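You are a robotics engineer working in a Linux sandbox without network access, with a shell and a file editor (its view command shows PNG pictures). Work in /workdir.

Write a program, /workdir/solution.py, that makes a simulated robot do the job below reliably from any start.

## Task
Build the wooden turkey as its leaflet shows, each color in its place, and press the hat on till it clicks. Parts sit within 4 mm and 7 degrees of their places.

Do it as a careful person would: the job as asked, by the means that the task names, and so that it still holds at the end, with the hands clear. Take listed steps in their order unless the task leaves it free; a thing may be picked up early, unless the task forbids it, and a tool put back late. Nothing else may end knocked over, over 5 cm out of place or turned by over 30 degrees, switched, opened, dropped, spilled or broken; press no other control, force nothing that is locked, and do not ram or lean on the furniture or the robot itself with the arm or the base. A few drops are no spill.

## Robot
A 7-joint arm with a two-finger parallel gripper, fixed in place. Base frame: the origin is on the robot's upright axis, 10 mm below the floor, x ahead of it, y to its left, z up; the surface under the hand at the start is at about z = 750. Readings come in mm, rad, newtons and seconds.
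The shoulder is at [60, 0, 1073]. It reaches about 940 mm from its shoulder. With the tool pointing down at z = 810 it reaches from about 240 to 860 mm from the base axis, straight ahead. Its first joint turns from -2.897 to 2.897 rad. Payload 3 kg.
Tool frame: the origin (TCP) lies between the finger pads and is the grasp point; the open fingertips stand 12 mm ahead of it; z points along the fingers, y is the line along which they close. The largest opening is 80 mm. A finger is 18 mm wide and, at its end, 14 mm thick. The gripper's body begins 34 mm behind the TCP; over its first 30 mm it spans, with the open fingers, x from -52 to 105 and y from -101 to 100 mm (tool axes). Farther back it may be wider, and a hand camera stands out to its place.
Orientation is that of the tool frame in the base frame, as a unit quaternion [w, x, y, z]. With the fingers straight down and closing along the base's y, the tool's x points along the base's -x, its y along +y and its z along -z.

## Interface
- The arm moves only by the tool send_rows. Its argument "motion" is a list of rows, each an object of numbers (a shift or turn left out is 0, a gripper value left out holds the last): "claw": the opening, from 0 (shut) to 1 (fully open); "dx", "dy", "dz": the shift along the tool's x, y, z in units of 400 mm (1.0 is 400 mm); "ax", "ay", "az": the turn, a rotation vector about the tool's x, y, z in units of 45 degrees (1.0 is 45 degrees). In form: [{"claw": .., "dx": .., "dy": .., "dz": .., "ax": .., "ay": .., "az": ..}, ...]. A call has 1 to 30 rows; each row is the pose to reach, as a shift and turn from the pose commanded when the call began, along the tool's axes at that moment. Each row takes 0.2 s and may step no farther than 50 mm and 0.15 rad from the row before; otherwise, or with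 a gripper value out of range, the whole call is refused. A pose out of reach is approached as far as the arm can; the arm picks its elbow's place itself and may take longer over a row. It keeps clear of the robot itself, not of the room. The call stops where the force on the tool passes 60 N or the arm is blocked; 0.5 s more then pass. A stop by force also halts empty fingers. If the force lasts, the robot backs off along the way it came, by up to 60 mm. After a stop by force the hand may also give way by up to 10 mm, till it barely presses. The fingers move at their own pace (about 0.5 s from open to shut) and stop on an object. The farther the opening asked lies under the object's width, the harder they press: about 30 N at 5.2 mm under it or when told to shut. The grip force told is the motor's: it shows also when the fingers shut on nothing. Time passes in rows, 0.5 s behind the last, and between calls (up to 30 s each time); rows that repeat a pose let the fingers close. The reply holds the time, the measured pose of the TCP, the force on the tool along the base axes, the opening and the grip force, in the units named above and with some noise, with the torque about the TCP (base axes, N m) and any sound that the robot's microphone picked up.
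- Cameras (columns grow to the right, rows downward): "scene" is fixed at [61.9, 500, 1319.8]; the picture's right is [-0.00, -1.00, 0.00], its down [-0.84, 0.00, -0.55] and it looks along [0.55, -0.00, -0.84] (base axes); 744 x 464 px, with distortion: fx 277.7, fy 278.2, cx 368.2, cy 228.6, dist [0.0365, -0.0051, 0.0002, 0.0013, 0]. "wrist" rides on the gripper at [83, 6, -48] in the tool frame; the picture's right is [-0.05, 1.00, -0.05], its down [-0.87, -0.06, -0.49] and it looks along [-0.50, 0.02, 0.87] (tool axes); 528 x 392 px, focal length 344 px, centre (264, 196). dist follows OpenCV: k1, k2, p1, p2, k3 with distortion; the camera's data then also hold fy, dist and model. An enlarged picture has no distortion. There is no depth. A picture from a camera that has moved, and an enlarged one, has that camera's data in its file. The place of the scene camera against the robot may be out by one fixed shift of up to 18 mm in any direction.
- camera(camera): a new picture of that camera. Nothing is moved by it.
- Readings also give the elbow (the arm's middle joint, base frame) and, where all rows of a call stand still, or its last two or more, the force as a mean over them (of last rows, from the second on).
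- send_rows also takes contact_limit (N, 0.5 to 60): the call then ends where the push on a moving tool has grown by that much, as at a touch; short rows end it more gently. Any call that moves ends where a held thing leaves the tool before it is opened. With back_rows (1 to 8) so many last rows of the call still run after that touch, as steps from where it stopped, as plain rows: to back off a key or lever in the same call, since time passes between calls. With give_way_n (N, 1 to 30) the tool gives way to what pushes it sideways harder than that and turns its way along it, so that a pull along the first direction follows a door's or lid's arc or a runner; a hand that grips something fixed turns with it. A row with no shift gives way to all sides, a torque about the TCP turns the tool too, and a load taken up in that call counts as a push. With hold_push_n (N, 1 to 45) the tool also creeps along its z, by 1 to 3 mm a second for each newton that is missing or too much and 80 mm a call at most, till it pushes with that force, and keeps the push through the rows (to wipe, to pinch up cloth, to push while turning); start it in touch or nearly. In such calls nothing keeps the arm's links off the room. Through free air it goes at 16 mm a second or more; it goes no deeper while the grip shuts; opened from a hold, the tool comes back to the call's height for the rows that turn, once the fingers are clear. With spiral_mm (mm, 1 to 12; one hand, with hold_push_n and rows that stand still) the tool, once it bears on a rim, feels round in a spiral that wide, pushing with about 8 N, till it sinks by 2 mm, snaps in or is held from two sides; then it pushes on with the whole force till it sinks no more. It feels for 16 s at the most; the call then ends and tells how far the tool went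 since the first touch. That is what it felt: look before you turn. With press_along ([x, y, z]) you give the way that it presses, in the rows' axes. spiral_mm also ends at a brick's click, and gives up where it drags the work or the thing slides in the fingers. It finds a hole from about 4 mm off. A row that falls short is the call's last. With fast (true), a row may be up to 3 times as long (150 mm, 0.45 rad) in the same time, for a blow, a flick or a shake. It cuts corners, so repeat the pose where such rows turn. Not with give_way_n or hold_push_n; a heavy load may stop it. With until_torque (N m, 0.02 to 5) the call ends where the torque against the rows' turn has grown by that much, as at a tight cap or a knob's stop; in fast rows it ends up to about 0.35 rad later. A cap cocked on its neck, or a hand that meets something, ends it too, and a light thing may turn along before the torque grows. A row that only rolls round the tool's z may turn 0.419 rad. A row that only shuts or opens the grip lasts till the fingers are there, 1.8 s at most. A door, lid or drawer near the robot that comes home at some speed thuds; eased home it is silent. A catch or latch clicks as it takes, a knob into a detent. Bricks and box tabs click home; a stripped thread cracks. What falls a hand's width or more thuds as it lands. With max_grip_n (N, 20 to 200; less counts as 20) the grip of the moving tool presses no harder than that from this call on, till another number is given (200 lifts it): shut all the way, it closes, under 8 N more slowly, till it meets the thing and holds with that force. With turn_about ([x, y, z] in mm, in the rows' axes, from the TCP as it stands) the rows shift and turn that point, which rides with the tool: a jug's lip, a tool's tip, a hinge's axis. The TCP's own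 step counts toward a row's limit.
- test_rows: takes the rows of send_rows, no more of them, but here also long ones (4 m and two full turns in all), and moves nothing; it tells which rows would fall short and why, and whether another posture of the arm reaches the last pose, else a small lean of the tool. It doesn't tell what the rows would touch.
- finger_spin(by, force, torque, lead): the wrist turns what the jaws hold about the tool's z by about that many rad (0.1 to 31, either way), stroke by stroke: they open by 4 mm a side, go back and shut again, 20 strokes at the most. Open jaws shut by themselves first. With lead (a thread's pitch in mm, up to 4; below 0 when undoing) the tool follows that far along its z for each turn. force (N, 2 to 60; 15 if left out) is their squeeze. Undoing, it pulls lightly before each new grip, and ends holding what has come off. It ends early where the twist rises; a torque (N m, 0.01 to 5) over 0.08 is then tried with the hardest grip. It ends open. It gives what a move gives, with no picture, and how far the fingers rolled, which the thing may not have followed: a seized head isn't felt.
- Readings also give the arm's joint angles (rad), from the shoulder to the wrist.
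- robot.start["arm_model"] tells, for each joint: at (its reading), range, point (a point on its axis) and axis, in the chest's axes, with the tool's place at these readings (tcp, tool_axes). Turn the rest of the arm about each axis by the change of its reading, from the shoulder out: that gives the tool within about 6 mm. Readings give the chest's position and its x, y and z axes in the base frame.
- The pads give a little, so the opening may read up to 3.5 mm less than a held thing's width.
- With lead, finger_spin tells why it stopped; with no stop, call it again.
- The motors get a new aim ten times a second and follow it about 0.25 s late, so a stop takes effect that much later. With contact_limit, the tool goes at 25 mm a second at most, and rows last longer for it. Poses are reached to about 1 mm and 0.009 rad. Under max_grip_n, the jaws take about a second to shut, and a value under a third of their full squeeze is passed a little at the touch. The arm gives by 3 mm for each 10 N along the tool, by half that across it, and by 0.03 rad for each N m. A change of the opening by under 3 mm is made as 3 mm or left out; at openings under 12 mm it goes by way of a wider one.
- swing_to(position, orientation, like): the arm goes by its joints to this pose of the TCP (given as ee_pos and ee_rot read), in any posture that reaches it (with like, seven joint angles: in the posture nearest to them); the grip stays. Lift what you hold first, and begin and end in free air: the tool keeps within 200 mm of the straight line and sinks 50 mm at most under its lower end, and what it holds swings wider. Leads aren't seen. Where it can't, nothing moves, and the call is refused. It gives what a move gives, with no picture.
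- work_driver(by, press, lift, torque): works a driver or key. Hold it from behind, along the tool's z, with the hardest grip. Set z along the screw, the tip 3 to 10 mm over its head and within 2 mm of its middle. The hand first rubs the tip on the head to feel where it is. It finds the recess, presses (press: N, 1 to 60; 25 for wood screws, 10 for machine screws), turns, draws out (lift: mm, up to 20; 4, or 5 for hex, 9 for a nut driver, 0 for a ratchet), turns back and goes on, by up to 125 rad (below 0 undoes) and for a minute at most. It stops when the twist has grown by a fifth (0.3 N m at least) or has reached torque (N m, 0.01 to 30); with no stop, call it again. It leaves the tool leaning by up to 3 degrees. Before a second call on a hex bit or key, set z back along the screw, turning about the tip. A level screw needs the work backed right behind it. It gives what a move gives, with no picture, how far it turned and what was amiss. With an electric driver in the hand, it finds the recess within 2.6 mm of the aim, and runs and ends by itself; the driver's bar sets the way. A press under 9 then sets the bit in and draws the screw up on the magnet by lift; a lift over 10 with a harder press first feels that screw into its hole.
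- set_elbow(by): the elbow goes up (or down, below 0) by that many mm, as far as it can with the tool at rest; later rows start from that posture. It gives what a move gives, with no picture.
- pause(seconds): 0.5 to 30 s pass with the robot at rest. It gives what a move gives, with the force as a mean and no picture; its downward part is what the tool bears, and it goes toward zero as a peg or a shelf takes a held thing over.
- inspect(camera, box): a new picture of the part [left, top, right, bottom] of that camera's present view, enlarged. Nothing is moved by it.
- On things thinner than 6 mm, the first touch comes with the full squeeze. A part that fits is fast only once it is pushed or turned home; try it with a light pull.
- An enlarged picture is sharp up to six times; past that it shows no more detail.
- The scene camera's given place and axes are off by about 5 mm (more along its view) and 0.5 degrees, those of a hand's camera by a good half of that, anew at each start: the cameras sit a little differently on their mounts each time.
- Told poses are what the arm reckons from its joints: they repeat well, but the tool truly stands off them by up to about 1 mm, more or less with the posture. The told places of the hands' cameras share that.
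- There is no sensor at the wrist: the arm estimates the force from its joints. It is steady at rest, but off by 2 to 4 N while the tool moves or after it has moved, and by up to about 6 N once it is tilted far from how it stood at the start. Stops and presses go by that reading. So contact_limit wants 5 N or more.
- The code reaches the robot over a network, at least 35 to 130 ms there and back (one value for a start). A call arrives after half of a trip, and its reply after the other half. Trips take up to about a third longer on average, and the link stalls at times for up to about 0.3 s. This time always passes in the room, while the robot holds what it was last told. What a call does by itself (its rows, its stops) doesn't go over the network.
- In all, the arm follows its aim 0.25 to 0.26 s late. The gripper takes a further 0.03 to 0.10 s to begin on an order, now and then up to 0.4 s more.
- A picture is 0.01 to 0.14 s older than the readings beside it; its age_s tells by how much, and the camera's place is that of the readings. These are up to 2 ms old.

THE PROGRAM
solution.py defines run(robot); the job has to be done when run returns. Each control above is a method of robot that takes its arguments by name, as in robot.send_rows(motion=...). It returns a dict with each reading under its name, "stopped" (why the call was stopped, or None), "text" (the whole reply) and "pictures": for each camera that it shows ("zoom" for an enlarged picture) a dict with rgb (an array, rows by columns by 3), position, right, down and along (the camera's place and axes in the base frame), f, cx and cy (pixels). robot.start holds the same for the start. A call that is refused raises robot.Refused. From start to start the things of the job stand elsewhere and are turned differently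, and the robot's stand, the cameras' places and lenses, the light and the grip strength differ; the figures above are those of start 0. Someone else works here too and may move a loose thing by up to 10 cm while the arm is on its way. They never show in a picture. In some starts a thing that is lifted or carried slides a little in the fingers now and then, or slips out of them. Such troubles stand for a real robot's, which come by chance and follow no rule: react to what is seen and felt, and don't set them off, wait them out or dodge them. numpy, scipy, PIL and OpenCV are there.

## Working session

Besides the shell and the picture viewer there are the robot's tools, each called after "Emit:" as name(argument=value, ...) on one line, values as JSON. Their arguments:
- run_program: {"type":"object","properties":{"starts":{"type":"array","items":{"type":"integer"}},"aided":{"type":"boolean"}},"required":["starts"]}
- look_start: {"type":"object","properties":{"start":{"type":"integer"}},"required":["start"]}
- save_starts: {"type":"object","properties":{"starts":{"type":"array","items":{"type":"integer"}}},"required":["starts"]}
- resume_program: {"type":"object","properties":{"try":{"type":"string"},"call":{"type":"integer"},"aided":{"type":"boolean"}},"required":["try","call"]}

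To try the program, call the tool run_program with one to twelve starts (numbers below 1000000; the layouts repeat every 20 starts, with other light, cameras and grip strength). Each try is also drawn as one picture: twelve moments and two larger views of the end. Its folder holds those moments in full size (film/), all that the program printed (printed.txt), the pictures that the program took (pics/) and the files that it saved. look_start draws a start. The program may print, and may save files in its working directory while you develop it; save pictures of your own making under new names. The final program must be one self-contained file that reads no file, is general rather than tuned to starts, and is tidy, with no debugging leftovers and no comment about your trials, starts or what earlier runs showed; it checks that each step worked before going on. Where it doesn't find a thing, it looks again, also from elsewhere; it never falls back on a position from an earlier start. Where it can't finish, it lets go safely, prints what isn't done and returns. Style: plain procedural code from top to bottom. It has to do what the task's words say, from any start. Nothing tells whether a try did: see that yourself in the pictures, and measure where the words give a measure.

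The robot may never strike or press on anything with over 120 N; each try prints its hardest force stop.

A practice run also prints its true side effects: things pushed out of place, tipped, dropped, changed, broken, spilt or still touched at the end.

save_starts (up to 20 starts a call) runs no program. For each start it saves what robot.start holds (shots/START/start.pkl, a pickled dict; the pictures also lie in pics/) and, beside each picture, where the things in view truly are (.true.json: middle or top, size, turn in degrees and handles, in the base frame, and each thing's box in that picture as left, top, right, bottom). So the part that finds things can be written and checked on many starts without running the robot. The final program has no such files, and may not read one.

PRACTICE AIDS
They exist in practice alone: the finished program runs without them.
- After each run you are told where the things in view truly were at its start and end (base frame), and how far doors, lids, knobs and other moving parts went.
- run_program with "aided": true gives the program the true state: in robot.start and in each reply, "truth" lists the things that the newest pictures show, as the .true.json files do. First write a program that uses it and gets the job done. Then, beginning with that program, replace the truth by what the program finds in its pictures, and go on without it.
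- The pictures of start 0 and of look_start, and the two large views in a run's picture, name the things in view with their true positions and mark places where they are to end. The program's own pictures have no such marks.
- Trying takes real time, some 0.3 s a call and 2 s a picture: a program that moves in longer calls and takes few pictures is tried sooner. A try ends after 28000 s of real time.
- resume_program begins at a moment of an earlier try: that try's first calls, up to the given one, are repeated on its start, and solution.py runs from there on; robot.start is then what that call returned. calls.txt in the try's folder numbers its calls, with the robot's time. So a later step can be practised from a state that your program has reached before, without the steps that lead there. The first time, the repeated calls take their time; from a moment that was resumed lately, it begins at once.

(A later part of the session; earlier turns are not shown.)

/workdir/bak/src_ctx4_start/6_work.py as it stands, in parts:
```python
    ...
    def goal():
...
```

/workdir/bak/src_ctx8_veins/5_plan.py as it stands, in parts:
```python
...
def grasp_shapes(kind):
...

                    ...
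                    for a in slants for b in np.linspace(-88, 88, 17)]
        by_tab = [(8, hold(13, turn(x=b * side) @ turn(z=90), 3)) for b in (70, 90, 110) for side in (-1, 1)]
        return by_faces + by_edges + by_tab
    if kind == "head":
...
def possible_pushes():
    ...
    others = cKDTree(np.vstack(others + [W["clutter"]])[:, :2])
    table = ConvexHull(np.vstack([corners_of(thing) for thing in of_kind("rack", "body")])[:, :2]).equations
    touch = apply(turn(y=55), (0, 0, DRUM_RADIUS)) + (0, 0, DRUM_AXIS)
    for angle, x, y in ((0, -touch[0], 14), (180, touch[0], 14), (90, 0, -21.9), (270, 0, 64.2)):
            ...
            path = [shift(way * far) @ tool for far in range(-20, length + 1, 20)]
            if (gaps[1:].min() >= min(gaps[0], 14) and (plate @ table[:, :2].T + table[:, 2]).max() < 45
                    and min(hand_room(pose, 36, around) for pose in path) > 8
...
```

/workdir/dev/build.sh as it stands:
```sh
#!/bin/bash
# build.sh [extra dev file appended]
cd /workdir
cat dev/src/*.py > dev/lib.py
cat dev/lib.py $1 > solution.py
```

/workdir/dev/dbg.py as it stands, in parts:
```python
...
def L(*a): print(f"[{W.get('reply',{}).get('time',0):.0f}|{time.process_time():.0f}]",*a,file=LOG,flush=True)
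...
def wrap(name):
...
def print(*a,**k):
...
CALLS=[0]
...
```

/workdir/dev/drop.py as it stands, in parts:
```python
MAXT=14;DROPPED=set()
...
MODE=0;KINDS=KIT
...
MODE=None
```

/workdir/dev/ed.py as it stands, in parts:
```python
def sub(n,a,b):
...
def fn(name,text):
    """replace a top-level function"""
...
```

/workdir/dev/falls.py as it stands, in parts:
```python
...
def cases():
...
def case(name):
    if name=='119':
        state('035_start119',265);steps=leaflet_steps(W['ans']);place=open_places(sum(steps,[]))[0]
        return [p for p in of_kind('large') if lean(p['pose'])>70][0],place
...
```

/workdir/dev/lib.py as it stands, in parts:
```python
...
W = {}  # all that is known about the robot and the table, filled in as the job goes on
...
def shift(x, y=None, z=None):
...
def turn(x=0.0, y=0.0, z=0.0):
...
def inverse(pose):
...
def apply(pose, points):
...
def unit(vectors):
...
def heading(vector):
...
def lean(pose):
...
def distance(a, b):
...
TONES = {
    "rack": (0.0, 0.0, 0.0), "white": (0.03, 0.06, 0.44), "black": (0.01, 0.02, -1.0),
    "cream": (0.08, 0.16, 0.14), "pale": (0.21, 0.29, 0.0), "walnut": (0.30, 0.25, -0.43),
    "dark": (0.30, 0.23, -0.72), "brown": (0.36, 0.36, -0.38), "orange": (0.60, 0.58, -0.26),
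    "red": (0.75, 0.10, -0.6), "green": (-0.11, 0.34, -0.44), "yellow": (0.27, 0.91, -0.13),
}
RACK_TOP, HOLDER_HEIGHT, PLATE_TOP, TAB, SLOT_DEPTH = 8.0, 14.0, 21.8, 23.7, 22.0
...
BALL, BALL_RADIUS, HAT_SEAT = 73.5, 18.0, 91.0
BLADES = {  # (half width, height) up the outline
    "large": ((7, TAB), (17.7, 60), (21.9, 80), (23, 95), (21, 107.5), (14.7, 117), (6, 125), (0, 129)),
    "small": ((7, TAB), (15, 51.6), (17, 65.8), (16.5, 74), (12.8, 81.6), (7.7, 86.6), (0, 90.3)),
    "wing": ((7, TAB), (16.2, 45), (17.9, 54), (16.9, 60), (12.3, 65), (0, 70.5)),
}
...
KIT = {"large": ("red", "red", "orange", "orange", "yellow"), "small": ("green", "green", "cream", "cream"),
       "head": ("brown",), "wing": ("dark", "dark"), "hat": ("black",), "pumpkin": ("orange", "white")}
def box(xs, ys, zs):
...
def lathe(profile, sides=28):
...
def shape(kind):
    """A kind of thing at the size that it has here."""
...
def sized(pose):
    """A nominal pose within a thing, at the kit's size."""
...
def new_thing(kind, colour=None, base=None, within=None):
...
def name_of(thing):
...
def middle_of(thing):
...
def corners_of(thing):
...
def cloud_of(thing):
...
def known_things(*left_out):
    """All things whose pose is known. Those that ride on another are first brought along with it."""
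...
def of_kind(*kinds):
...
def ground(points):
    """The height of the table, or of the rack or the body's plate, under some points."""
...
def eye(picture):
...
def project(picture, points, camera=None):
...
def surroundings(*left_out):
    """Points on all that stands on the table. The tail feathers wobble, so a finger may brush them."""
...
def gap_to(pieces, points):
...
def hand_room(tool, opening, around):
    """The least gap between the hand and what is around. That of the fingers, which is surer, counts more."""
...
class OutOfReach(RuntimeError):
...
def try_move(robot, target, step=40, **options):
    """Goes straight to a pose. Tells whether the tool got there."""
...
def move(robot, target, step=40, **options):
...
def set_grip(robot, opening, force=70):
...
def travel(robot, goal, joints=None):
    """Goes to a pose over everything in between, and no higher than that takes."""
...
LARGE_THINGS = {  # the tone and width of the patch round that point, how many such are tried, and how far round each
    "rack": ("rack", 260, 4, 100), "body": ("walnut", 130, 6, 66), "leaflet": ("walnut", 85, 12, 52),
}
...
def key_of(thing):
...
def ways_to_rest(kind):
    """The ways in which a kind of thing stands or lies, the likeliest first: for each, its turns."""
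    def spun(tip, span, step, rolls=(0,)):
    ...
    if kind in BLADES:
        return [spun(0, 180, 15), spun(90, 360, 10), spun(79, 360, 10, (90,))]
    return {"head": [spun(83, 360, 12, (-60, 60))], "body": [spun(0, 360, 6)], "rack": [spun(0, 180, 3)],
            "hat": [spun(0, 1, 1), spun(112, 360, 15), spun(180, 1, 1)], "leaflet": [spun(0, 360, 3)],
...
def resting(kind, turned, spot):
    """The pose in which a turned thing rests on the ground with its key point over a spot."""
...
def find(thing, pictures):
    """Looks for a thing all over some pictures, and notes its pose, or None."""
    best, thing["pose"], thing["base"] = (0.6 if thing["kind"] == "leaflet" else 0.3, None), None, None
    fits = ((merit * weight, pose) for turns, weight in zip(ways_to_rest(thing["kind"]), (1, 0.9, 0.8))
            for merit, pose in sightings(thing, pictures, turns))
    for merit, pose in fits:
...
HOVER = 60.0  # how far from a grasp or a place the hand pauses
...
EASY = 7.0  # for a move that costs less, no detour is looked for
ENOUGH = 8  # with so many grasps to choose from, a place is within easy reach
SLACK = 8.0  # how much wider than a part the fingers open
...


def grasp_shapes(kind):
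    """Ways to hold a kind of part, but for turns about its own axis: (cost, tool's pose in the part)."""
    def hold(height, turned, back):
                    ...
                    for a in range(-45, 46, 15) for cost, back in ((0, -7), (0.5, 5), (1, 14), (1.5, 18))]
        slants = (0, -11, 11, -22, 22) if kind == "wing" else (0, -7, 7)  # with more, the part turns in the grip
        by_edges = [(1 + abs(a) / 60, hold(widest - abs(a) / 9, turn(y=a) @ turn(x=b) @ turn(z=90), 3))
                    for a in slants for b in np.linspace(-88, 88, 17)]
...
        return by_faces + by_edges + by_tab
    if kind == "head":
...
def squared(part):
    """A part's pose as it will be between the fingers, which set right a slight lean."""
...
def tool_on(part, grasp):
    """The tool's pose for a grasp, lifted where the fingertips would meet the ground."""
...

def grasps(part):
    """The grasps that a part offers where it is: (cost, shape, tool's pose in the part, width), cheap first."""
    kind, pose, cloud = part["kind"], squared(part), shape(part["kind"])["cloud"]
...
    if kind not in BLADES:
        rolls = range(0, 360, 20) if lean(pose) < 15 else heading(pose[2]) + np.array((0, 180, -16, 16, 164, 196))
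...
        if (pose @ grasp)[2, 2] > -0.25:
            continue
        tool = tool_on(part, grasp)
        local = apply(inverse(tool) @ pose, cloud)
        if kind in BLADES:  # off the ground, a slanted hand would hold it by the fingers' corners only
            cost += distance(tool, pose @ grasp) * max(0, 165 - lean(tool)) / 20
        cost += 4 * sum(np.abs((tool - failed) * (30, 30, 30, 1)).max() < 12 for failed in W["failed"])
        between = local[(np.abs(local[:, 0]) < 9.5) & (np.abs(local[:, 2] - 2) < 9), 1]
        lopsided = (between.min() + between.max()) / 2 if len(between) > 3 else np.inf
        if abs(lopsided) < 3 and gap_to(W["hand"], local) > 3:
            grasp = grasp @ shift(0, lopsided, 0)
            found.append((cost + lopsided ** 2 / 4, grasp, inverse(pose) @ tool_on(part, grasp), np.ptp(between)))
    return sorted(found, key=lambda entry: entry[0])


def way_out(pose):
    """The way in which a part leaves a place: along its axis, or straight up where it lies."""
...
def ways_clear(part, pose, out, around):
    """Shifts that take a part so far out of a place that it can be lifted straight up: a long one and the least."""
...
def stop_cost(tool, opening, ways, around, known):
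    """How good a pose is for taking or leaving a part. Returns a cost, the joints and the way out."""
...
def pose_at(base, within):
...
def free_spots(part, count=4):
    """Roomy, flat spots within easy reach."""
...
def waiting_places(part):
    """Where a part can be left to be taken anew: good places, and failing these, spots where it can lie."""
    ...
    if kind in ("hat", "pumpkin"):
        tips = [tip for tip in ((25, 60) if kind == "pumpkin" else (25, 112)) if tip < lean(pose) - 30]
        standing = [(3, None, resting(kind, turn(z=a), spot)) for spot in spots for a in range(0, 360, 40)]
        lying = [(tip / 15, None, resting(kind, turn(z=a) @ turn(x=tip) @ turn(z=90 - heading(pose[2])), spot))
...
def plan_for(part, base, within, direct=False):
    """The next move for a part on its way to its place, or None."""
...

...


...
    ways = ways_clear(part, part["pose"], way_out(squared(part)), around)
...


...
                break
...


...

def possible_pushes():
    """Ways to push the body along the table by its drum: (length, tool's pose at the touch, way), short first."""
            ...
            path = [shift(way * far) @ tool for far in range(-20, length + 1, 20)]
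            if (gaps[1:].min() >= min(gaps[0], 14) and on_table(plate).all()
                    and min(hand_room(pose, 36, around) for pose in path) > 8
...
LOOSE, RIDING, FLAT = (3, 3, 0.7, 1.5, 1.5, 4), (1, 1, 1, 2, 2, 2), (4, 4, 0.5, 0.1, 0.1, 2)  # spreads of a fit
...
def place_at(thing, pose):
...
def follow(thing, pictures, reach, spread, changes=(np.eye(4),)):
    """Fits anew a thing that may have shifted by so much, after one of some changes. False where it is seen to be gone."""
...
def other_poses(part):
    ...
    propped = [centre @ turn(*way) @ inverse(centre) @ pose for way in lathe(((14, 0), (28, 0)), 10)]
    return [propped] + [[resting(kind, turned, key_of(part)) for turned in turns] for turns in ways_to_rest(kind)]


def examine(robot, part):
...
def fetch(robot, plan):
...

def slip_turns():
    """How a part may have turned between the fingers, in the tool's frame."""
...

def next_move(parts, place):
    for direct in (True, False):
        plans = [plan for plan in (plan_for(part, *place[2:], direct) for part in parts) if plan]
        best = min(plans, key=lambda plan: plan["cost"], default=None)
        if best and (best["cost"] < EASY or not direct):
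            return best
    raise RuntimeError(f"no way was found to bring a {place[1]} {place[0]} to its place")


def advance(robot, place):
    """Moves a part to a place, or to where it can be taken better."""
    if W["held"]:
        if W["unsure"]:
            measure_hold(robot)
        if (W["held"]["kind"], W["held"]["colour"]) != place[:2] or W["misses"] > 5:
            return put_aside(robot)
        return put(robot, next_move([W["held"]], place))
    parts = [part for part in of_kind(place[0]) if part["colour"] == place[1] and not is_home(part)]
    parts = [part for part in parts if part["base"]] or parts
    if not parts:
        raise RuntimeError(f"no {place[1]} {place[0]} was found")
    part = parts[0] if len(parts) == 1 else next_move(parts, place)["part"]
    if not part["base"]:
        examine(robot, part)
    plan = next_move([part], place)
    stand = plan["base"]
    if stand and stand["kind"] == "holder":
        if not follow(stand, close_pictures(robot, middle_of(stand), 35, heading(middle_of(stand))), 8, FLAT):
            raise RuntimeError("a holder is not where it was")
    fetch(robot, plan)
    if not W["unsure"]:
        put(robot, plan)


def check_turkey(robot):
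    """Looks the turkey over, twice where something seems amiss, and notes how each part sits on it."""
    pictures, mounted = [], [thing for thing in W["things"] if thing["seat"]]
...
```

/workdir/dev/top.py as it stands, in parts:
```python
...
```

```bash
cd /workdir/dev; cat > /tmp/e.py <<'EOF'
from ed import *
sub(5,'''        by_tab = [(8, hold(13, turn(x=b * side) @ turn(z=90), 3)) for b in (70, 90, 110) for side in (-1, 1)]
''','''        by_tab = [(8, hold(13, turn(x=b * side) @ turn(z=90), back))
                  for b, back in ((70, 3), (90, 3), (90, 10), (110, 3)) for side in (-1, 1)]
''')
fn('grasps','''
def grasps(part):
    """The grasps that a part offers where it is: (cost, shape, tool's pose in the part, width), cheap first."""
    kind, pose, cloud = part["kind"], squared(part), shape(part["kind"])["cloud"]
    rolls, found = (0, 180), []
    if kind not in BLADES:
        rolls = range(0, 360, 20) if lean(pose) < 15 else heading(pose[2]) + np.array((0, 180, -16, 16, 164, 196))
    shapes = [(cost, turn(z=roll) @ grasp) for cost, grasp in grasp_shapes(kind) for roll in rolls]
    if kind in LUMPS and lean(pose) >= 15:  # at a pinch, a round part is taken from any side
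        centre = inverse(pose) @ shift(apply(pose, (0, 0, LUMPS[kind] * W["scale"])))
        shapes += [(9, centre @ turn(z=a) @ turn(y=180 - slant) @ shift(0, 0, -5))
                   for a in range(0, 360, 20) for slant in (-60, -40, -20, 0, 25)]
    for cost, grasp in shapes:
        if (pose @ grasp)[2, 2] > -0.25:
            continue
        tool = tool_on(part, grasp)
        local = apply(inverse(tool) @ pose, cloud)
        if kind in BLADES:  # off the ground, a slanted hand would hold it by the fingers' corners only
            cost += distance(tool, pose @ grasp) * max(0, 165 - lean(tool)) / 20
        cost += 4 * sum(np.abs((tool - failed) * (30, 30, 30, 1)).max() < 12 for failed in W["failed"])
        between = local[(np.abs(local[:, 0]) < 9.5) & (np.abs(local[:, 2] - 2) < 9), 1]
        lopsided = (between.min() + between.max()) / 2 if len(between) > 3 else np.inf
        if abs(lopsided) < 3 and gap_to(W["hand"], local) > 3:
            grasp = grasp @ shift(0, lopsided, 0)
            found.append((cost + lopsided ** 2 / 4, grasp, inverse(pose) @ tool_on(part, grasp), np.ptp(between)))
    return sorted(found, key=lambda entry: entry[0])
''')
sub(5,'''SLACK = 8.0  # how much wider than a part the fingers open
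''','''SLACK = 8.0  # how much wider than a part the fingers open
LUMPS = {"head": BALL, "pumpkin": 13.5}  # how high up these are round
''')
sub(5,'''def possible_pushes():''','''def on_table(points):
    """Which points lie where there is sure to be table: in or near the span of the racks and the body."""
    sides = ConvexHull(np.vstack([corners_of(thing) for thing in of_kind("rack", "body")])[:, :2]).equations
    return (points[..., :2] @ sides[:, :2].T + sides[:, 2]).max(-1) < 45


def take_cost(part, around):
    ways = ways_clear(part, part["pose"], way_out(squared(part)), around)
    return min((cost + stop_cost(squared(part) @ in_part, width + SLACK, ways, around, {})[0]
                for cost, _, in_part, width in grasps(part) if cost < 6), default=np.inf)


def useful_drags(part, around):
    """Level shifts that take a part past nothing and to where it lies more in the open, the best first."""
    cloud, found = cloud_of(part), []
    tall = cKDTree(around.data[around.data[:, 2] > W["table"] + 40, :2])
    least = min(around.query(cloud)[0].min(), 4) - 0.5
    for way in lathe(((1, 0),), 16):
        for length in range(5, 161, 5):
            there = cloud + way * length
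            if around.query(there, distance_upper_bound=5)[0].min() < least or (ground(there) > there[:, 2] + 3).any():
                break
            if length % 40 == 0 and on_table(there.mean(0)):
                moved = dict(part, pose=shift(way * length) @ part["pose"])
                room = min(tall.query(middle_of(moved)[:2])[0], 130)
                found.append((min(take_cost(moved, around), 12) - room / 30 + length / 80, way * length))
    return [way for _, way in sorted(found, key=lambda entry: entry[0])]


def best_drag(part):
    """How to draw a part out under the shut fingers: the tool's pose at the touch and its shift, or None."""
    around, cloud, tools = surroundings(part), cloud_of(part), []
    tips = box((-9, 9), (-15, 15), (12,))
    spots = [middle_of(part) + part["pose"][:3, 2] * share * shape(part["kind"])["radius"]
             for share in ((0.3, 0.7, -0.2, -0.7) if part["kind"] in BLADES else (0.45 * (part["kind"] == "head"),))]
    for slant, spot, angle in itertools.product((0, -25, 25, -45, -60), spots, range(0, 360, 20)):
        tool = turn(z=angle) @ turn(y=180 - slant)
        ends = apply(tool, tips)
        top = cloud[np.linalg.norm((cloud - spot)[:, :2], axis=1) < 10, 2].max()
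        tool = shift((*spot[:2], top) - ends[ends[:, 2] < ends[:, 2].min() + 1].mean(0)) @ tool
        if not any(np.allclose(tool, failed, atol=3) for failed in W["failed"]) and hand_room(tool, 0, around) > 4:
            tools.append(tool)
    known, up = {}, [np.array([0, 0, HOVER])]
    for way, tool in itertools.product(useful_drags(part, around), tools):
        if (all(hand_room(shift(way * share) @ tool, 0, around) > 4 for share in np.linspace(1, 0.1, 10))
                and all(stop_cost(pose, 0, up, around, known)[0] < 5 for pose in (tool, shift(way) @ tool))):
            return tool, way
    return None


def possible_pushes():''')
sub(5,'''    table = ConvexHull(np.vstack([corners_of(thing) for thing in of_kind("rack", "body")])[:, :2]).equations
    touch''','''    touch''')
sub(5,'''(plate @ table[:, :2].T + table[:, 2]).max() < 45''','''on_table(plate).all()''')
EOF
PYTHONPATH=$PYTHONPATH:. python /tmp/e.py; cd ..; dev/build.sh dev/dbg.py
cat > dev/t_take.py <<'EOF'
from falls import *
import collections
C=cases()+['119'];bad=0
for name in (C[int(sys.argv[1])::2] if len(sys.argv[1])==1 else sys.argv[1:]):
    part,place=case(name);around=surroundings(part);ways=ways_clear(part,part['pose'],way_out(squared(part)),around);G=grasps(part)
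    ok=next((c for c,_,g,w in G if stop_cost(squared(part)@g,w+SLACK,ways,around,{})[0]<np.inf),None)
    if ok is None or name=='119':
        t0=time.time();d=best_drag(part);m=middle_of(part);o=f"{name} {part['kind']} {lean(part['pose']):.0f} h{m[2]-W['table']:.0f} "
        if d: o+=f"drag {np.linalg.norm(d[1]):.0f} t{180-lean(d[0]):.0f} -> {take_cost(dict(part,pose=shift(d[1])@part['pose']),around):.1f}"
        else: bad+=1;o+=f"NONE ways {len(useful_drags(part,around))}"
        print(o,round(time.time()-t0),flush=True)
print(bad,len(C)//2)
EOF
export OMP_NUM_THREADS=1 OPENBLAS_NUM_THREADS=1; timeout 570 python dev/t_take.py 0 > /tmp/p1.txt 2>&1 & timeout 570 python dev/t_take.py 1 > /tmp/p2.txt 2>&1; wait; cat /tmp/p1.txt /tmp/p2.txt
```

```text
100_1_0:0 large 93 h25 drag 80 t0 -> 4.5 2
101_0_0:0 large 100 h15 drag 40 t0 -> inf 1
103_6_0:1 small 91 h12 drag 40 t25 -> inf 1
105_7_0:0 small 64 h24 drag 160 t45 -> 1.1 3
112_10_0:0 wing 81 h12 drag 80 t25 -> inf 1
112_6_0:0 small 90 h19 drag 80 t0 -> inf 1
112_9_0:0 wing 81 h11 drag 40 t0 -> inf 1
115_10_0:1 wing 78 h13 drag 40 t0 -> inf 2
115_13_0:0 pumpkin 131 h14 drag 120 t60 -> 0.2 6
118_10_0:1 wing 82 h11 NONE ways 0 1
118_6_0:0 small 90 h3 NONE ways 2 1
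118_6_0:2 small 90 h11 drag 40 t0 -> 1.0 2
119_10_0:0 wing 90 h3 drag 40 t0 -> 1.6 2
119_8_0:0 small 90 h24 drag 160 t60 -> 1.0 9
119 large 85 h19 drag 40 t0 -> 1.6 6
2 53
100_12_0:0 hat 0 h13 drag 80 t45 -> 0.0 4
100_6_0:0 small 115 h21 drag 40 t0 -> inf 1
100_9_0:0 wing 84 h8 drag 40 t45 -> inf 1
101_8_0:0 small 17 h138 drag 160 t0 -> 0.1 13
103_2_0:0 large 90 h26 drag 80 t0 -> 1.5 10
103_6_0:0 small 98 h9 drag 40 t25 -> inf 1
103_6_0:2 small 47 h54 drag 120 t25 -> 1.0 34
104_10_0:0 wing 90 h13 drag 160 t25 -> 1.9 2
105_10_0:0 wing 127 h22 drag 40 t45 -> inf 2
108_10_0:0 wing 90 h3 drag 40 t0 -> inf 2
108_4_0:0 large 90 h3 drag 80 t0 -> 1.6 7
108_6_0:1 small 98 h9 drag 40 t0 -> inf 1
115_14_0:0 pumpkin 0 h17 NONE ways 12 18
115_7_0:0 small 100 h12 drag 40 t0 -> inf 1
118_0_0:0 large 76 h38 drag 80 t0 -> 1.1 1
118_6_0:1 small 94 h6 NONE ways 0 0
119_0_0:0 large 54 h62 drag 160 t0 -> 1.3 57
119_2_0:0 large 90 h27 drag 40 t0 -> 1.0 8
119_4_0:0 large 90 h12 drag 40 t0 -> 1.0 2
2 53
```

```bash
cd /workdir/dev; cat > /tmp/e.py <<'EOF'
from ed import *
sub(5,'''        slants = (0, -11, 11, -22, 22) if''','''        by_faces += [(4, hold(widest - 5, turn(y=a * side), back))
                     for a in range(45, 140, 15) for side in (-1, 1) for back in (7, 16)]
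        slants = (0, -11, 11, -22, 22) if''')
sub(5,'''        tips = [tip for tip in ((25, 60) if kind == "pumpkin" else (25, 112)) if tip < lean(pose) - 30]
''','''        tips = [tip for tip in ((25, 60) if kind == "pumpkin" else (25, 112)) if tip < lean(pose) - 30] + [lean(pose)]
''')
fn('next_move','''
def next_move(parts, place):
    """The best move for any of some parts toward a place, or None."""
    for direct in (True, False):
        plans = [plan for plan in (plan_for(part, *place[2:], direct) for part in parts) if plan]
        best = min(plans, key=lambda plan: plan["cost"], default=None)
        if best and best["cost"] < EASY:
            break
    return best
''')
fn('advance','''
def advance(robot, place):
    """Moves a part to a place, or to where it can be taken better."""
    if W["held"]:
        if W["unsure"]:
            measure_hold(robot)
        plan = (W["held"]["kind"], W["held"]["colour"]) == place[:2] and W["misses"] < 6 and next_move([W["held"]], place)
        return put(robot, plan) if plan else put_aside(robot)
    parts = [part for part in of_kind(place[0]) if part["colour"] == place[1] and not is_home(part)]
    parts = [part for part in parts if part["base"]] or parts
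    if not parts:
        raise RuntimeError(f"no {place[1]} {place[0]} was found")
    plan = len(parts) > 1 and next_move(parts, place)
    part = plan["part"] if plan else parts[0]
    if not part["base"]:
        examine(robot, part)
    plan = next_move([part], place)
    if not plan:
        return drag(robot, part)
    stand = plan["base"]
    if stand and stand["kind"] == "holder":
        if not follow(stand, close_pictures(robot, middle_of(stand), 35, heading(middle_of(stand))), 8, FLAT):
            raise RuntimeError("a holder is not where it was")
    fetch(robot, plan)
    if not W["unsure"]:
        put(robot, plan)
''')
sub(6,'''def slip_turns():''','''def drag(robot, part):
    """Draws a part that can't be taken where it lies into the open, under a light press of the fingertips."""
    plan = None if part["base"] or part["kind"] in (*BLADES, "head") and lean(part["pose"]) < 15 else best_drag(part)
    if not plan:
        raise RuntimeError(f"no way was found to bring the {name_of(part)} to its place")
    tool, way = plan
    W["failed"].append(tool)  # another touch is tried if this one leaves it where it is
    set_grip(robot, 0)
    travel(robot, shift(0, 0, HOVER) @ tool)
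    W["retreat"] = W["aim"]
    move(robot, shift(0, 0, 6) @ tool, 5, contact_limit=9)
    try_move(robot, shift(0, 0, -4) @ tool, 0.7, contact_limit=6)
    pressed = shift(0, 0, W["tool"][2, 3] - tool[2, 3] - 1.5) @ tool
    try_move(robot, pressed, 1)
    try_move(robot, shift(way) @ pressed, 5.6, contact_limit=14)
    place_at(part, shift((W["tool"] - tool)[:3, 3] * (1, 1, 0)) @ part["pose"])
    W["retreat"] = shift(0, 0, HOVER) @ W["aim"]
    move(robot, W["retreat"], 8)
    W["retreat"] = None
    set_grip(robot, 80)


def slip_turns():''')
EOF
PYTHONPATH=$PYTHONPATH:. python /tmp/e.py; cd ..; cat >> dev/dbg.py <<'EOF'
@wrap('best_drag')
def _(f,part):
    r=f(part);L('DRAG call',CALLS[0],name_of(part),r and (r[0][:3,3].round(),round(180-lean(r[0])),r[1].round()));return r
EOF
dev/build.sh dev/dbg.py
cat > dev/t_chain.py <<'EOF'
from falls import *
C=[c for c in cases()]+['119']
for name in (C[int(sys.argv[1])::2] if len(sys.argv[1])==1 else sys.argv[1:]):
    part,place=case(name);m=middle_of(part);out=f"{name} {part['kind'][:3]} {lean(part['pose']):.0f} h{m[2]-W['table']:.0f}";t0=time.time()
    for n in range(6):
        m=next_move([part],place)
        if not m:
            d=best_drag(part)
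            if not d: out+=' FAIL';break
            part['pose']=shift(d[1])@part['pose'];out+=f' drag{np.linalg.norm(d[1]):.0f}'
            if part['kind'] in BLADES:
                q=resting(part['kind'],turn(z=heading(part['pose'][:,2])+90)@turn(x=90),key_of(part))
                if surroundings(part).query(cloud_of(dict(part,pose=q)))[0].min()>3: part['pose']=q
            continue
        T=tool_on(part,m['grasp']);goal=pose_at(m['base'],m['within'])
        out+=f" >{m['base']['kind'][:3] if m['base'] else 'top' if goal[2,3]-W['table']>20 and part['kind'] in BLADES else 'spot%.0f'%lean(goal)}:{m['cost']:.0f}(w{m['width']:.0f},t{180-lean(T):.0f})";part['pose']=goal
        if m['base'] is place[2]: break
        if part['kind'] in('hat','pumpkin') and lean(goal)<30: part['pose']=resting(part['kind'],np.eye(4),key_of(part))
    else: out+=' LOOP'
    print(out,round(time.time()-t0),flush=True)
EOF
export OMP_NUM_THREADS=1 OPENBLAS_NUM_THREADS=1; nohup python dev/t_chain.py 0 > /tmp/c0.txt 2>&1 &
sleep 1; cat > dev/t_paint.py <<'EOF'
# paints a fallen part into recorded survey pictures and lets the finder look for it
from falls import *
def depth(p,t,px):
    E=eye(p);o=E[:3,3];rays=unit(np.c_[(px-p['centre'])/p['f'],np.ones(len(px))])@E[:3,:3].T;best=np.full(len(px),np.inf);col=np.zeros((len(px),3))
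    for tone,_,F in shape(t['kind'])['pieces']:
        P=t['pose'];og=(o-P[:3,3])@P[:3,:3];rate=(rays@P[:3,:3])@F[:,:3].T;wh=-(F[:,:3]@og+F[:,3])/np.where(abs(rate)<1e-9,1e-9,rate)
        e=np.where(rate<0,wh,0);en=e.max(1);ok=(en<np.where(rate>=0,wh,np.inf).min(1))&(en<best);best[ok]=en[ok]
        if tone:
            a,b,c=W['neutral']+TONES[t['colour'] if tone=='own' else tone];g=c-(a-b)/3;n=F[e.argmax(1),:3]@P[:3,:3].T
            col[ok]=(np.exp(np.array([g+a,g,g-b])+.3*n[ok,2:]-.15)-8)
    return best,col
def paint(p,t,others):
    q=project(p,corners_of(t));lo=np.maximum(q.min(0).astype(int)-2,0);hi=np.minimum(q.max(0).astype(int)+3,p['rgb'].shape[1::-1])
    if (hi<=lo).any(): return
    px=np.stack(np.meshgrid(np.arange(lo[0],hi[0]),np.arange(lo[1],hi[1])),-1).reshape(-1,2);d,c=depth(p,t,px);ok=d<np.inf
    for o in others:
        if o['kind'] not in('rack',) and np.linalg.norm(middle_of(o)-middle_of(t))<250: ok&=d<depth(p,o,px)[0]
    ok&=px[:,1]<320;p['rgb'][px[ok,1],px[ok,0]]=np.clip(c[ok]+np.random.normal(0,1.5,(ok.sum(),3)),0,255)
C=[c for c in cases() if c[:3] in('100','101','103','108','115','118')];cache={};bad=0
for name in (C[int(sys.argv[1])::int(sys.argv[2])] if len(sys.argv[1])==1 else sys.argv[1:]):
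    part,place=case(name);kind,colour,pose=part['kind'],part['colour'].replace('cream','green'),part['pose']
    if name[:3] not in cache: cache={name[:3]:surveyed('035_start'+name[:3])}
    loadw('035_start'+name[:3]);P=[dict(p,rgb=p['rgb'].copy(),maps={}) for p in cache[name[:3]]]
    t=new_thing(kind,colour);t['pose']=pose
    if any(cKDTree(cloud_of(o)).query(cloud_of(t))[0].min()<2 for o in of_kind(*KIT) if o is not t): continue
    for p in P: paint(p,t,known_things(t))
    true=cloud_of(t);t0=time.time();find(t,P);e=-1 if t['pose'] is None else cKDTree(true).query(cloud_of(t))[0].max()
    if not 0<=e<6 or t['merit']<.5: bad+=1;print(name,kind,f"lean {lean(pose):.0f} face {pose[2,1]:.1f} h{true.mean(0)[2]-W['table']:.0f} merit {t['merit']:.2f} err {e:.0f} t{time.time()-t0:.0f}",flush=True)
print(bad,len(C))
EOF
timeout 560 python dev/t_paint.py 0 1
```

```text
100_13_0:0 pumpkin lean 131 face -0.3 h27 merit 0.67 err 9 t1
101_14_0:0 pumpkin lean 131 face -0.3 h17 merit 0.71 err 10 t0
101_8_0:0 small lean 17 face 0.3 h142 merit 0.30 err -1 t2
103_11_1:0 head lean 83 face -0.3 h25 merit 0.85 err 10 t1
103_13_0:0 pumpkin lean 133 face -0.3 h17 merit 0.70 err 10 t0
103_14_1:0 pumpkin lean 117 face -0.8 h18 merit 0.68 err 10 t2
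103_3_0:0 large lean 85 face -1.0 h8 merit 0.49 err 3 t2
103_6_0:2 small lean 47 face 0.7 h57 merit 0.30 err -1 t2
108_11_0:0 head lean 83 face -1.0 h17 merit 0.83 err 10 t2
108_11_1:0 head lean 89 face -1.0 h28 merit 0.93 err 10 t1
108_13_0:0 pumpkin lean 132 face -0.7 h17 merit 0.64 err 7 t6
118_0_0:0 large lean 76 face 0.1 h39 merit 0.62 err 37 t1
12 61
```

```bash
cd /workdir/dev; cat > /tmp/e.py <<'EOF'
from ed import *
sub(4,'''        return [spun(0, 180, 15), spun(90, 360, 10), spun(79, 360, 10, (90,))]
''','''        return [spun(0, 180, 15), spun(90, 360, 10), spun(79, 360, 10, (90,)), spun(58, 360, 15), spun(30, 360, 20)]
''')
sub(4,'''    fits = ((merit * weight, pose) for turns, weight in zip(ways_to_rest(thing["kind"]), (1, 0.9, 0.8))
''','''    fits = ((merit * weight, pose) for turns, weight in zip(ways_to_rest(thing["kind"]), (1, 0.9, 0.8, 0.8, 0.8))
''')
sub(6,'''    return [propped] + [[resting(kind, turned, key_of(part)) for turned in turns] for turns in ways_to_rest(kind)]
''','''    groups = [propped] + [[resting(kind, turned, key_of(part)) for turned in turns] for turns in ways_to_rest(kind)]
    if kind in BLADES and lean(pose) > 15:  # it may be end for end
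        groups.append([other @ sized(shift(0, 0, BLADES[kind][-1][1] + TAB + 10)) @ turn(y=180) for other in (pose, *propped)])
    return groups
''')
EOF
PYTHONPATH=$PYTHONPATH:. python /tmp/e.py; cd ..; dev/build.sh dev/dbg.py; export OMP_NUM_THREADS=1 OPENBLAS_NUM_THREADS=1; python dev/t_paint.py 103_6_0:2 101_8_0:0 118_0_0:0; nohup python dev/t_chain.py 1 > /tmp/c1.txt 2>&1 & sleep 540; wc -l /tmp/c0.txt /tmp/c1.txt
```

```text
101_8_0:0 small lean 17 face 0.3 h142 merit 0.30 err -1 t3
118_0_0:0 large lean 76 face 0.1 h39 merit 0.61 err 37 t2
2 61
  39 /tmp/c0.txt
  26 /tmp/c1.txt
  65 total
```

```bash
sleep 570; cat /tmp/c0.txt /tmp/c1.txt | sed 's/>hol/>h/g; s/>bod/>b/g'
```

```text
100_10_0:0 win 90 h13 >spot90:10(w14,t20) >h:9(w35,t2) >b:2(w35,t16) 71
100_11_1:0 hea 83 h23 >h:6(w37,t17) >b:1(w35,t20) 9
100_13_0:0 pum 131 h25 >spot131:9(w37,t4) >spot60:5(w37,t26) >peg:2(w39,t32) 27
100_1_0:0 lar 93 h25 drag80 >b:5(w45,t2) 2
100_8_0:0 sma 90 h3 >spot90:9(w33,t24) >h:9(w33,t2) >b:4(w6,t0) 38
101_0_0:0 lar 100 h15 drag40 drag40 drag40 drag40 drag40 drag40 LOOP 6
101_13_0:0 pum 0 h18 >peg:4(w6,t16) 3
101_1_0:0 lar 102 h16 >b:17(w46,t26) 1
103_10_0:0 win 112 h26 >spot90:4(w36,t27) >h:9(w35,t13) >b:2(w36,t31) 43
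103_13_0:0 pum 133 h15 >spot133:21(w38,t40) >spot60:8(w38,t28) >spot0:6(w38,t15) >peg:3(w6,t16) 73
103_1_0:0 lar 102 h16 >spot90:3(w46,t18) >h:11(w46,t2) >b:0(w6,t15) 6
103_3_0:0 lar 85 h8 >h:10(w46,t30) >b:1(w6,t0) 9
103_6_0:1 sma 91 h12 drag40 FAIL 2
104_0_0:0 lar 90 h3 >spot90:1(w44,t13) >b:6(w44,t24) 3
104_11_0:0 hea 83 h23 >spot83:4(w8,t17) >h:5(w36,t16) >b:1(w35,t20) 15
104_12_0:0 hat 0 h23 >hea:0(w24,t0) 1
104_14_0:0 pum 0 h17 >peg:4(w6,t16) 2
104_6_0:1 sma 90 h3 >b:4(w33,t2) 1
104_9_0:0 win 78 h24 >h:5(w6,t33) >b:2(w35,t24) 8
105_11_0:0 hea 83 h37 >spot83:3(w12,t17) >h:5(w22,t13) >b:1(w34,t10) 12
105_13_0:0 pum 131 h25 >spot60:6(w38,t30) >peg:1(w38,t32) 8
105_3_0:0 lar 79 h18 >h:9(w6,t19) >b:0(w6,t0) 2
105_7_0:0 sma 64 h24 drag160 >h:10(w32,t13) >b:4(w6,t0) 32
105_9_0:1 win 90 h3 >top:6(w34,t2) >b:4(w34,t46) 35
108_11_0:0 hea 83 h20 >b:1(w36,t33) 1
108_13_0:0 pum 132 h15 >spot132:9(w40,t21) >spot60:6(w38,t27) >spot0:6(w38,t15) >peg:3(w39,t30) 44
108_2_0:0 lar 90 h3 >b:10(w46,t24) 1
108_6_0:0 sma 81 h9 >top:5(w34,t4) >b:2(w34,t46) 6
112_10_0:0 win 81 h12 drag80 >top:15(w13,t20) >b:3(w33,t46) 9
112_11_1:0 hea 83 h13 >h:5(w35,t36) >b:1(w34,t20) 11
112_13_0:0 pum 0 h17 >peg:4(w6,t16) 2
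112_3_0:0 lar 90 h11 >b:11(w43,t24) 8
112_6_0:0 sma 90 h19 drag80 >top:12(w13,t0) >b:2(w32,t24) 4
112_9_0:0 win 81 h11 drag40 >spot90:8(w13,t0) >h:9(w34,t13) >b:2(w34,t24) 64
115_10_0:1 win 78 h13 drag40 >top:5(w34,t2) >b:3(w35,t46) 35
115_11_1:0 hea 83 h15 >spot83:3(w5,t17) >h:4(w22,t21) >b:1(w34,t10) 12
115_13_0:0 pum 131 h14 drag120 >spot131:9(w37,t26) >spot60:6(w38,t30) >peg:2(w38,t32) 35
115_1_0:0 lar 90 h3 >spot90:4(w44,t2) >b:4(w44,t13) 1
115_8_0:0 sma 90 h24 >h:25(w32,t46) >b:3(w6,t0) 30
115_9_0:2 win 90 h3 >top:8(w35,t13) >b:4(w35,t46) 25
118_10_0:1 win 82 h11 FAIL 1
118_11_1:0 hea 95 h17 >spot95:0(w22,t5) >h:5(w36,t22) >b:1(w34,t10) 14
118_13_0:0 pum 131 h14 >spot60:8(w37,t29) >peg:4(w38,t32) 4
118_1_0:0 lar 90 h3 >top:7(w44,t13) >b:5(w43,t24) 2
118_6_0:0 sma 90 h3 FAIL 1
118_6_0:2 sma 90 h11 drag40 >top:5(w32,t2) >b:3(w32,t35) 10
118_8_0:0 sma 100 h10 >h:9(w32,t13) >b:3(w6,t0) 22
119_10_0:0 win 90 h3 drag40 >h:12(w35,t2) >b:2(w35,t16) 37
119_11_2:0 hea 83 h12 >h:16(w36,t25) >b:1(w36,t10) 8
119_14_0:0 pum 0 h28 >peg:3(w6,t16) 7
119_3_0:0 lar 85 h9 >h:7(w46,t30) >b:0(w6,t15) 2
119_5_0:0 sma 84 h9 >top:11(w34,t18) >b:3(w34,t35) 4
119_8_0:0 sma 90 h24 drag160 >spot90:1(w32,t13) >h:9(w34,t2) >b:4(w6,t0) 49
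119 lar 85 h19 >top:9(w45,t15) >b:3(w46,t24) 3
100_11_0:0 hea 83 h12 >h:4(w37,t33) >b:1(w35,t20) 14
100_12_0:0 hat 0 h13 drag80 >hea:0(w23,t0) 6
100_14_0:0 pum 50 h21 >peg:2(w39,t23) 2
100_6_0:0 sma 115 h21 drag40 >h:9(w33,t2) >b:2(w33,t33) 17
100_9_0:0 win 84 h8 drag40 drag120 >top:6(w35,t13) >b:3(w35,t46) 26
101_11_0:0 hea 83 h12 >h:4(w22,t13) >b:1(w36,t10) 13
101_14_0:0 pum 131 h15 >spot131:9(w40,t12) >spot60:6(w39,t30) >peg:5(w6,t45) 28
101_8_0:0 sma 17 h138 drag160 >spot90:1(w34,t2) >h:9(w34,t2) >b:4(w6,t0) 68
103_11_1:0 hea 83 h25 >h:4(w22,t21) >b:1(w35,t10) 12
103_14_1:0 pum 117 h17 >spot117:20(w35,t25) >spot60:4(w38,t12) >spot0:6(w38,t15) >peg:3(w6,t16) 90
103_2_0:0 lar 90 h26 drag80 >spot90:2(w46,t2) >b:8(w45,t24) 16
103_6_0:0 sma 98 h9 drag40 FAIL 2
103_6_0:2 sma 47 h54 drag120 >top:5(w34,t2) >b:2(w34,t46) 41
104_10_0:0 win 90 h13 drag160 >top:10(w35,t2) >b:6(w35,t24) 34
104_11_1:0 hea 83 h12 >h:7(w37,t36) >b:1(w35,t10) 9
104_13_0:0 pum 0 h17 >peg:5(w6,t16) 1
104_6_0:0 sma 90 h3 >b:4(w33,t2) 1
104_6_0:2 sma 101 h11 >top:18(w14,t11) >b:7(w33,t13) 12
105_10_0:0 win 127 h22 drag40 drag40 >top:7(w34,t2) >b:3(w34,t35) 27
105_11_1:0 hea 100 h24 >h:5(w34,t20) >b:1(w34,t10) 13
105_14_0:0 pum 0 h17 >peg:3(w6,t16) 2
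105_4_0:0 lar 90 h3 >h:8(w44,t2) >b:1(w6,t0) 10
105_9_0:0 win 90 h3 >top:12(w34,t24) >b:4(w34,t46) 23
108_10_0:0 win 90 h3 drag40 drag160 >h:9(w36,t2) >b:2(w36,t11) 42
108_11_1:0 hea 89 h31 >h:4(w36,t19) >b:1(w36,t10) 13
108_14_0:0 pum 0 h28 >peg:4(w40,t30) 6
108_4_0:0 lar 90 h3 drag80 >h:9(w46,t2) >b:1(w6,t0) 19
108_6_0:1 sma 98 h9 drag40 drag40 drag40 drag40 drag40 drag40 LOOP 8
112_11_0:0 hea 83 h22 >h:6(w35,t17) >b:1(w34,t20) 9
112_12_0:0 hat 112 h14 >hea:7(w23,t37) 1
112_14_0:0 pum 115 h16 >spot60:6(w36,t18) >spot0:6(w38,t20) >peg:4(w6,t16) 49
112_4_0:0 lar 84 h9 >h:10(w43,t18) >b:1(w6,t15) 13
112_6_0:1 sma 90 h13 >b:7(w32,t24) 1
115_0_0:0 lar 90 h3 drag40 drag40 drag40 drag40 drag40 drag40 LOOP 51
115_11_0:0 hea 97 h18 >h:7(w36,t17) >b:1(w34,t10) 13
115_12_0:0 hat 0 h12 >hea:0(w23,t0) 1
115_14_0:0 pum 0 h17 FAIL 13
115_7_0:0 sma 100 h12 drag40 >spot90:11(w13,t20) >h:22(w33,t24) >b:4(w6,t0) 44
115_9_0:1 win 90 h3 >top:7(w34,t2) >b:4(w35,t46) 33
118_0_0:0 lar 76 h38 >b:4(w6,t5) 0
118_11_0:0 hea 95 h18 >spot95:0(w21,t5) >h:5(w36,t22) >b:1(w34,t20) 17
118_12_0:0 hat 0 h21 >hea:0(w23,t0) 1
118_14_0:0 pum 0 h26 >peg:4(w6,t16) 6
118_2_0:0 lar 90 h3 >spot90:2(w44,t2) >h:8(w44,t2) >b:0(w6,t15) 6
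118_6_0:1 sma 94 h6 FAIL 1
118_7_0:0 sma 113 h19 >spot90:2(w32,t25) >h:7(w32,t2) >b:2(w6,t0) 38
119_0_0:0 lar 54 h62 drag160 >h:10(w46,t2) >b:1(w6,t15) 64
119_11_1:0 hea 83 h22 >h:4(w23,t13) >b:1(w36,t10) 13
119_13_0:0 pum 132 h25 >spot132:9(w38,t12) >spot132:9(w38,t3) >spot132:9(w38,t3) >spot132:9(w38,t3) >spot132:9(w38,t3) >spot132:9(w38,t3) LOOP 84
119_2_0:0 lar 90 h27 drag40 >spot90:1(w45,t2) >h:10(w46,t2) >b:1(w6,t15) 14
119_4_0:0 lar 90 h12 drag40 >spot90:1(w45,t2) >h:10(w46,t2) >b:1(w6,t15) 21
119_5_0:1 sma 90 h13 >top:5(w34,t2) >b:3(w34,t35) 3
119_9_0:0 win 81 h9 >top:6(w35,t14) >b:3(w35,t46) 6
```

```bash
cd /workdir; cat > /tmp/v.py <<'EOF'
import sys;sys.path.insert(0,'dev')
from falls import *
from top import top
import collections
from PIL import Image
ims=[]
for name in '115_0_0:0 101_0_0:0 108_6_0:1 115_14_0:0 118_10_0:1 103_6_0:1'.split():
    part,place=case(name);around=surroundings(part);ways=ways_clear(part,part['pose'],way_out(squared(part)),around);G=grasps(part)
    print(name,len(G),dict(collections.Counter(''.join(c for c in str(why(squared(part)@g,w+SLACK,ways,part,around)) if c.isalpha()) for _,_,g,w in G).most_common(5)),[len(x) for x in waiting_places(part)],len(free_spots(part)))
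    top([(cloud_of(part),(0,180,0))],c=middle_of(part)[:2],k=1,size=400);ims.append(np.array(Image.open('view/s.png').convert('RGB')))
mont(ims,'view/s.png',3,1)
EOF
python /tmp/v.py
```

```text
115_0_0:0 46 {'hitgroundfence': 24, 'reach': 20, 'OKpumpkin': 1, 'OKgroundfence': 1} [12, 8] 4
101_0_0:0 43 {'hitleaflet': 34, 'hitgroundfence': 7, 'hitbody': 1, 'hitsmall': 1} [12, 7] 4
108_6_0:1 42 {'hitleaflet': 17, 'hitbody': 12, 'hitgroundfence': 11, 'hitsmall': 2} [48, 12] 4
115_14_0:0 288 {'hitlarge': 110, 'hitgroundfence': 57, 'hitwing': 32, 'hitleaflet': 30, 'hitsmall': 30} [36, 36] 4
118_10_0:1 0 {} [24, 12] 4
103_6_0:1 50 {'hitclutter': 33, 'hitgroundfence': 9, 'hitholder': 4, 'hitsmall': 4} [48, 11] 4
```

View /workdir/view/s.png

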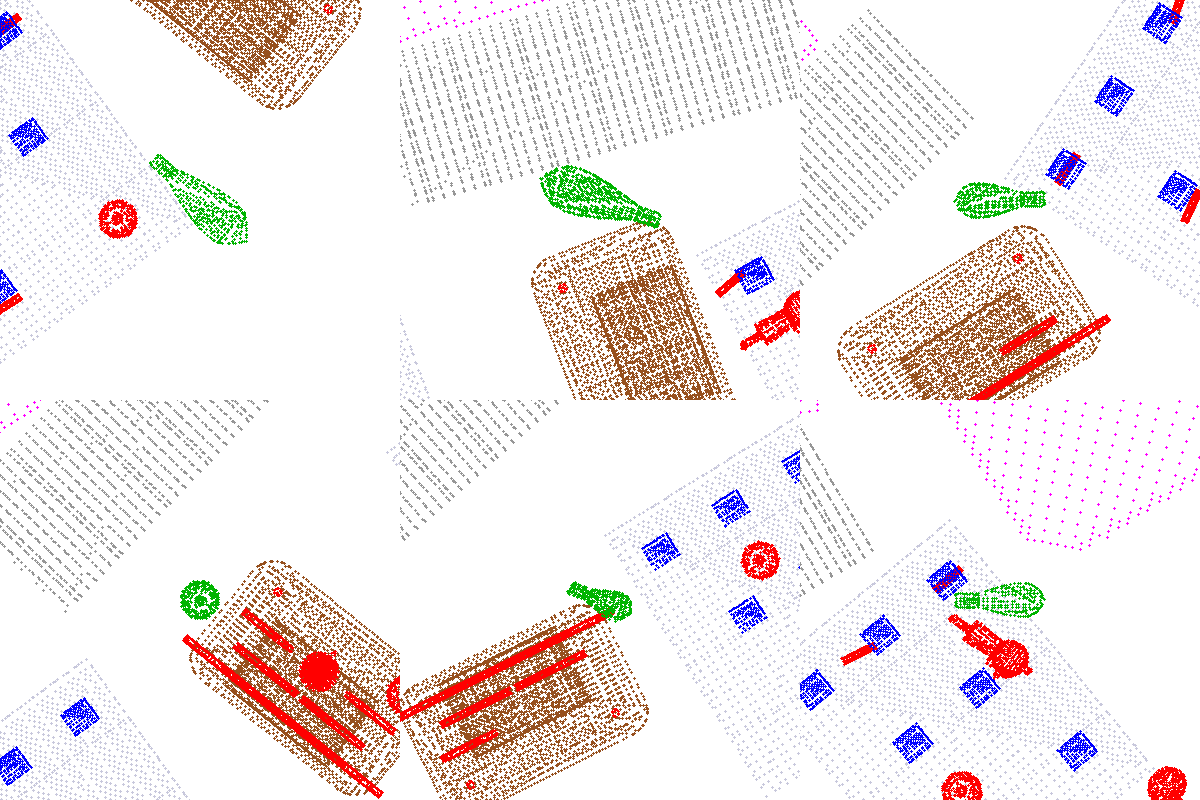

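```bash
cd /workdir/dev; cat > /tmp/e.py <<'EOF'
from ed import *
fn('tool_on','''
def tool_on(part, grasp):
    """The tool's pose for a grasp, lifted where the fingertips would meet the ground."""
    tool = squared(part) @ grasp
    half = min(20, np.abs(apply(inverse(grasp), shape(part["kind"])["corners"])[:, 1]).max())
    tips = apply(tool, box((-9, 9), (-half - 18, -half, half, half + 18), (12,)))
    return shift(0, 0, np.clip((ground(tips) + 0.8 - tips[:, 2]).max(), 0, 12)) @ tool
''')
fn('on_table','''
def on_table(points):
    """Which points lie where there is sure to be table: in or near the span of the large things on it."""
    sides = ConvexHull(np.vstack([corners_of(thing) for thing in of_kind(*LARGE_THINGS)])[:, :2]).equations
    return (points[..., :2] @ sides[:, :2].T + sides[:, 2]).max(-1) < 45
''')
fn('waiting_places','''
def waiting_places(part):
    """Where a part can be left to be taken anew: good places, and failing these, spots where it can lie."""
    kind, pose, spots = part["kind"], part["pose"], free_spots(part)
    if kind in ("hat", "pumpkin"):
        tips = [tip for tip in ((25, 60) if kind == "pumpkin" else (25, 112)) if tip < lean(pose) - 30]
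        turns = [(tip / 15, turn(z=a) @ turn(x=tip) @ turn(z=90 - heading(pose[2])))
                 for a in range(0, 360, 40) for tip in tips] + [(25, turn(z=a) @ pose) for a in range(60, 301, 40)]
        standing = [(3, None, resting(kind, turn(z=a), spot)) for spot in spots for a in range(0, 360, 40)]
        return standing, [(cost, None, resting(kind, turned, spot)) for spot in spots for cost, turned in turns]
    loose = cKDTree(np.vstack([cloud_of(other) for other in of_kind(*KIT) if other is not part] + [W["clutter"]]))
    standing = [(3, holder, turn(z=a)) for holder in of_kind("holder") for a in (0, 180)]
    level = turn(z=-heading(pose[:, 2])) @ pose
    if kind in BLADES:
        level = turn(z=90) @ turn(x=90) @ turn(z=180 * (pose[2, 1] < 0))
        on_top = sized(shift(-0.61 * BLADES[kind][-1][1], 0, HOLDER_HEIGHT + 3)) @ level
        if abs(pose[2, 1]) > 0.9 and middle_of(part)[2] < ground(middle_of(part)) + 12:
            standing += [(4, None, holder["pose"] @ turn(z=a) @ on_top)
                         for holder in of_kind("holder") for a in range(0, 360, 90)]
    lying = [(max(0, abs(a) - 45) / 15, None, resting(kind, turn(z=heading(-spot) + a) @ level, spot))
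             for spot in spots for a in range(-135, 181, 45)]
    return [[place for place in places if loose.query(cloud_of(dict(part, pose=pose_at(*place[1:]))))[0].min() > 7]
            for places in (standing, lying if lean(level) > 60 else [])]
''')
EOF
PYTHONPATH=$PYTHONPATH:. python /tmp/e.py; cd ..; dev/build.sh dev/dbg.py; export OMP_NUM_THREADS=1 OPENBLAS_NUM_THREADS=1; timeout 570 python dev/t_chain.py 115_0_0:0 101_0_0:0 108_6_0:1 118_10_0:1 103_6_0:1 112_10_0:0 112_9_0:0 103_6_0:0 118_6_0:1 > /tmp/c0.txt 2>&1 & timeout 570 python dev/t_chain.py 119_13_0:0 100_13_0:0 108_13_0:0 103_13_0:0 112_6_0:0 > /tmp/c1.txt 2>&1; wait; cat /tmp/c0.txt /tmp/c1.txt
```

```text
115_0_0:0 lar 90 h3 >spot90:15(w13,t20) >top:16(w13,t0) >bod:5(w44,t24) 3
101_0_0:0 lar 100 h15 drag40 drag40 drag40 drag40 drag40 drag40 LOOP 7
108_6_0:1 sma 98 h9 drag40 drag40 drag40 drag40 drag40 drag40 LOOP 8
118_10_0:1 win 82 h11 FAIL 1
103_6_0:1 sma 91 h12 drag40 FAIL 2
112_10_0:0 win 81 h12 drag80 >top:15(w13,t20) >bod:3(w33,t46) 9
112_9_0:0 win 81 h11 drag40 >spot90:8(w13,t0) >hol:9(w34,t13) >bod:2(w34,t24) 65
103_6_0:0 sma 98 h9 drag40 FAIL 2
118_6_0:1 sma 94 h6 drag40 drag80 >top:5(w32,t13) >bod:3(w32,t35) 14
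119_13_0:0 pum 132 h25 >spot60:14(w38,t25) >peg:3(w38,t30) 13
100_13_0:0 pum 131 h25 >spot131:25(w37,t4) >spot60:5(w37,t26) >peg:2(w39,t32) 29
108_13_0:0 pum 132 h15 >spot60:17(w39,t25) >spot0:6(w38,t15) >peg:3(w39,t30) 30
103_13_0:0 pum 133 h15 >spot133:37(w38,t40) >spot60:8(w38,t28) >spot0:6(w38,t15) >peg:3(w6,t16) 71
112_6_0:0 sma 90 h19 drag120 >bod:4(w32,t2) 3
```

```bash
cd /workdir/dev; cat > /tmp/e.py <<'EOF'
from ed import *
sub(5,'''    return [[place for place in places if loose.query(cloud_of(dict(part, pose=pose_at(*place[1:]))))[0].min() > 7]
            for places in (standing, lying if lean(level) > 60 else [])]
''','''    return [[place for place in places if others.query(cloud_of(dict(part, pose=pose_at(*place[1:]))))[0].min() > 7]
            for places, others in ((standing, loose), (lying if lean(level) > 60 else [], surroundings(part)))]
''')
EOF
PYTHONPATH=$PYTHONPATH:. python /tmp/e.py; cd ..; cat > dev/fdrag.py <<'EOF'
DRAGGED=set();MODE=0;MAXT=12
@wrap('next_move')
def _(f,parts,place):
    p=parts[0]
    if len(parts)==1 and not W['held'] and lean(p['pose'])>60 and p['kind'] not in DRAGGED: DRAGGED.add(p['kind']);return None
    return f(parts,place)
EOF
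dev/build.sh dev/dbg.py; cat dev/drop.py dev/fdrag.py >> solution.py; cp -r dev/src bak/src_ctx8_drag
```

```text
(no output)
```

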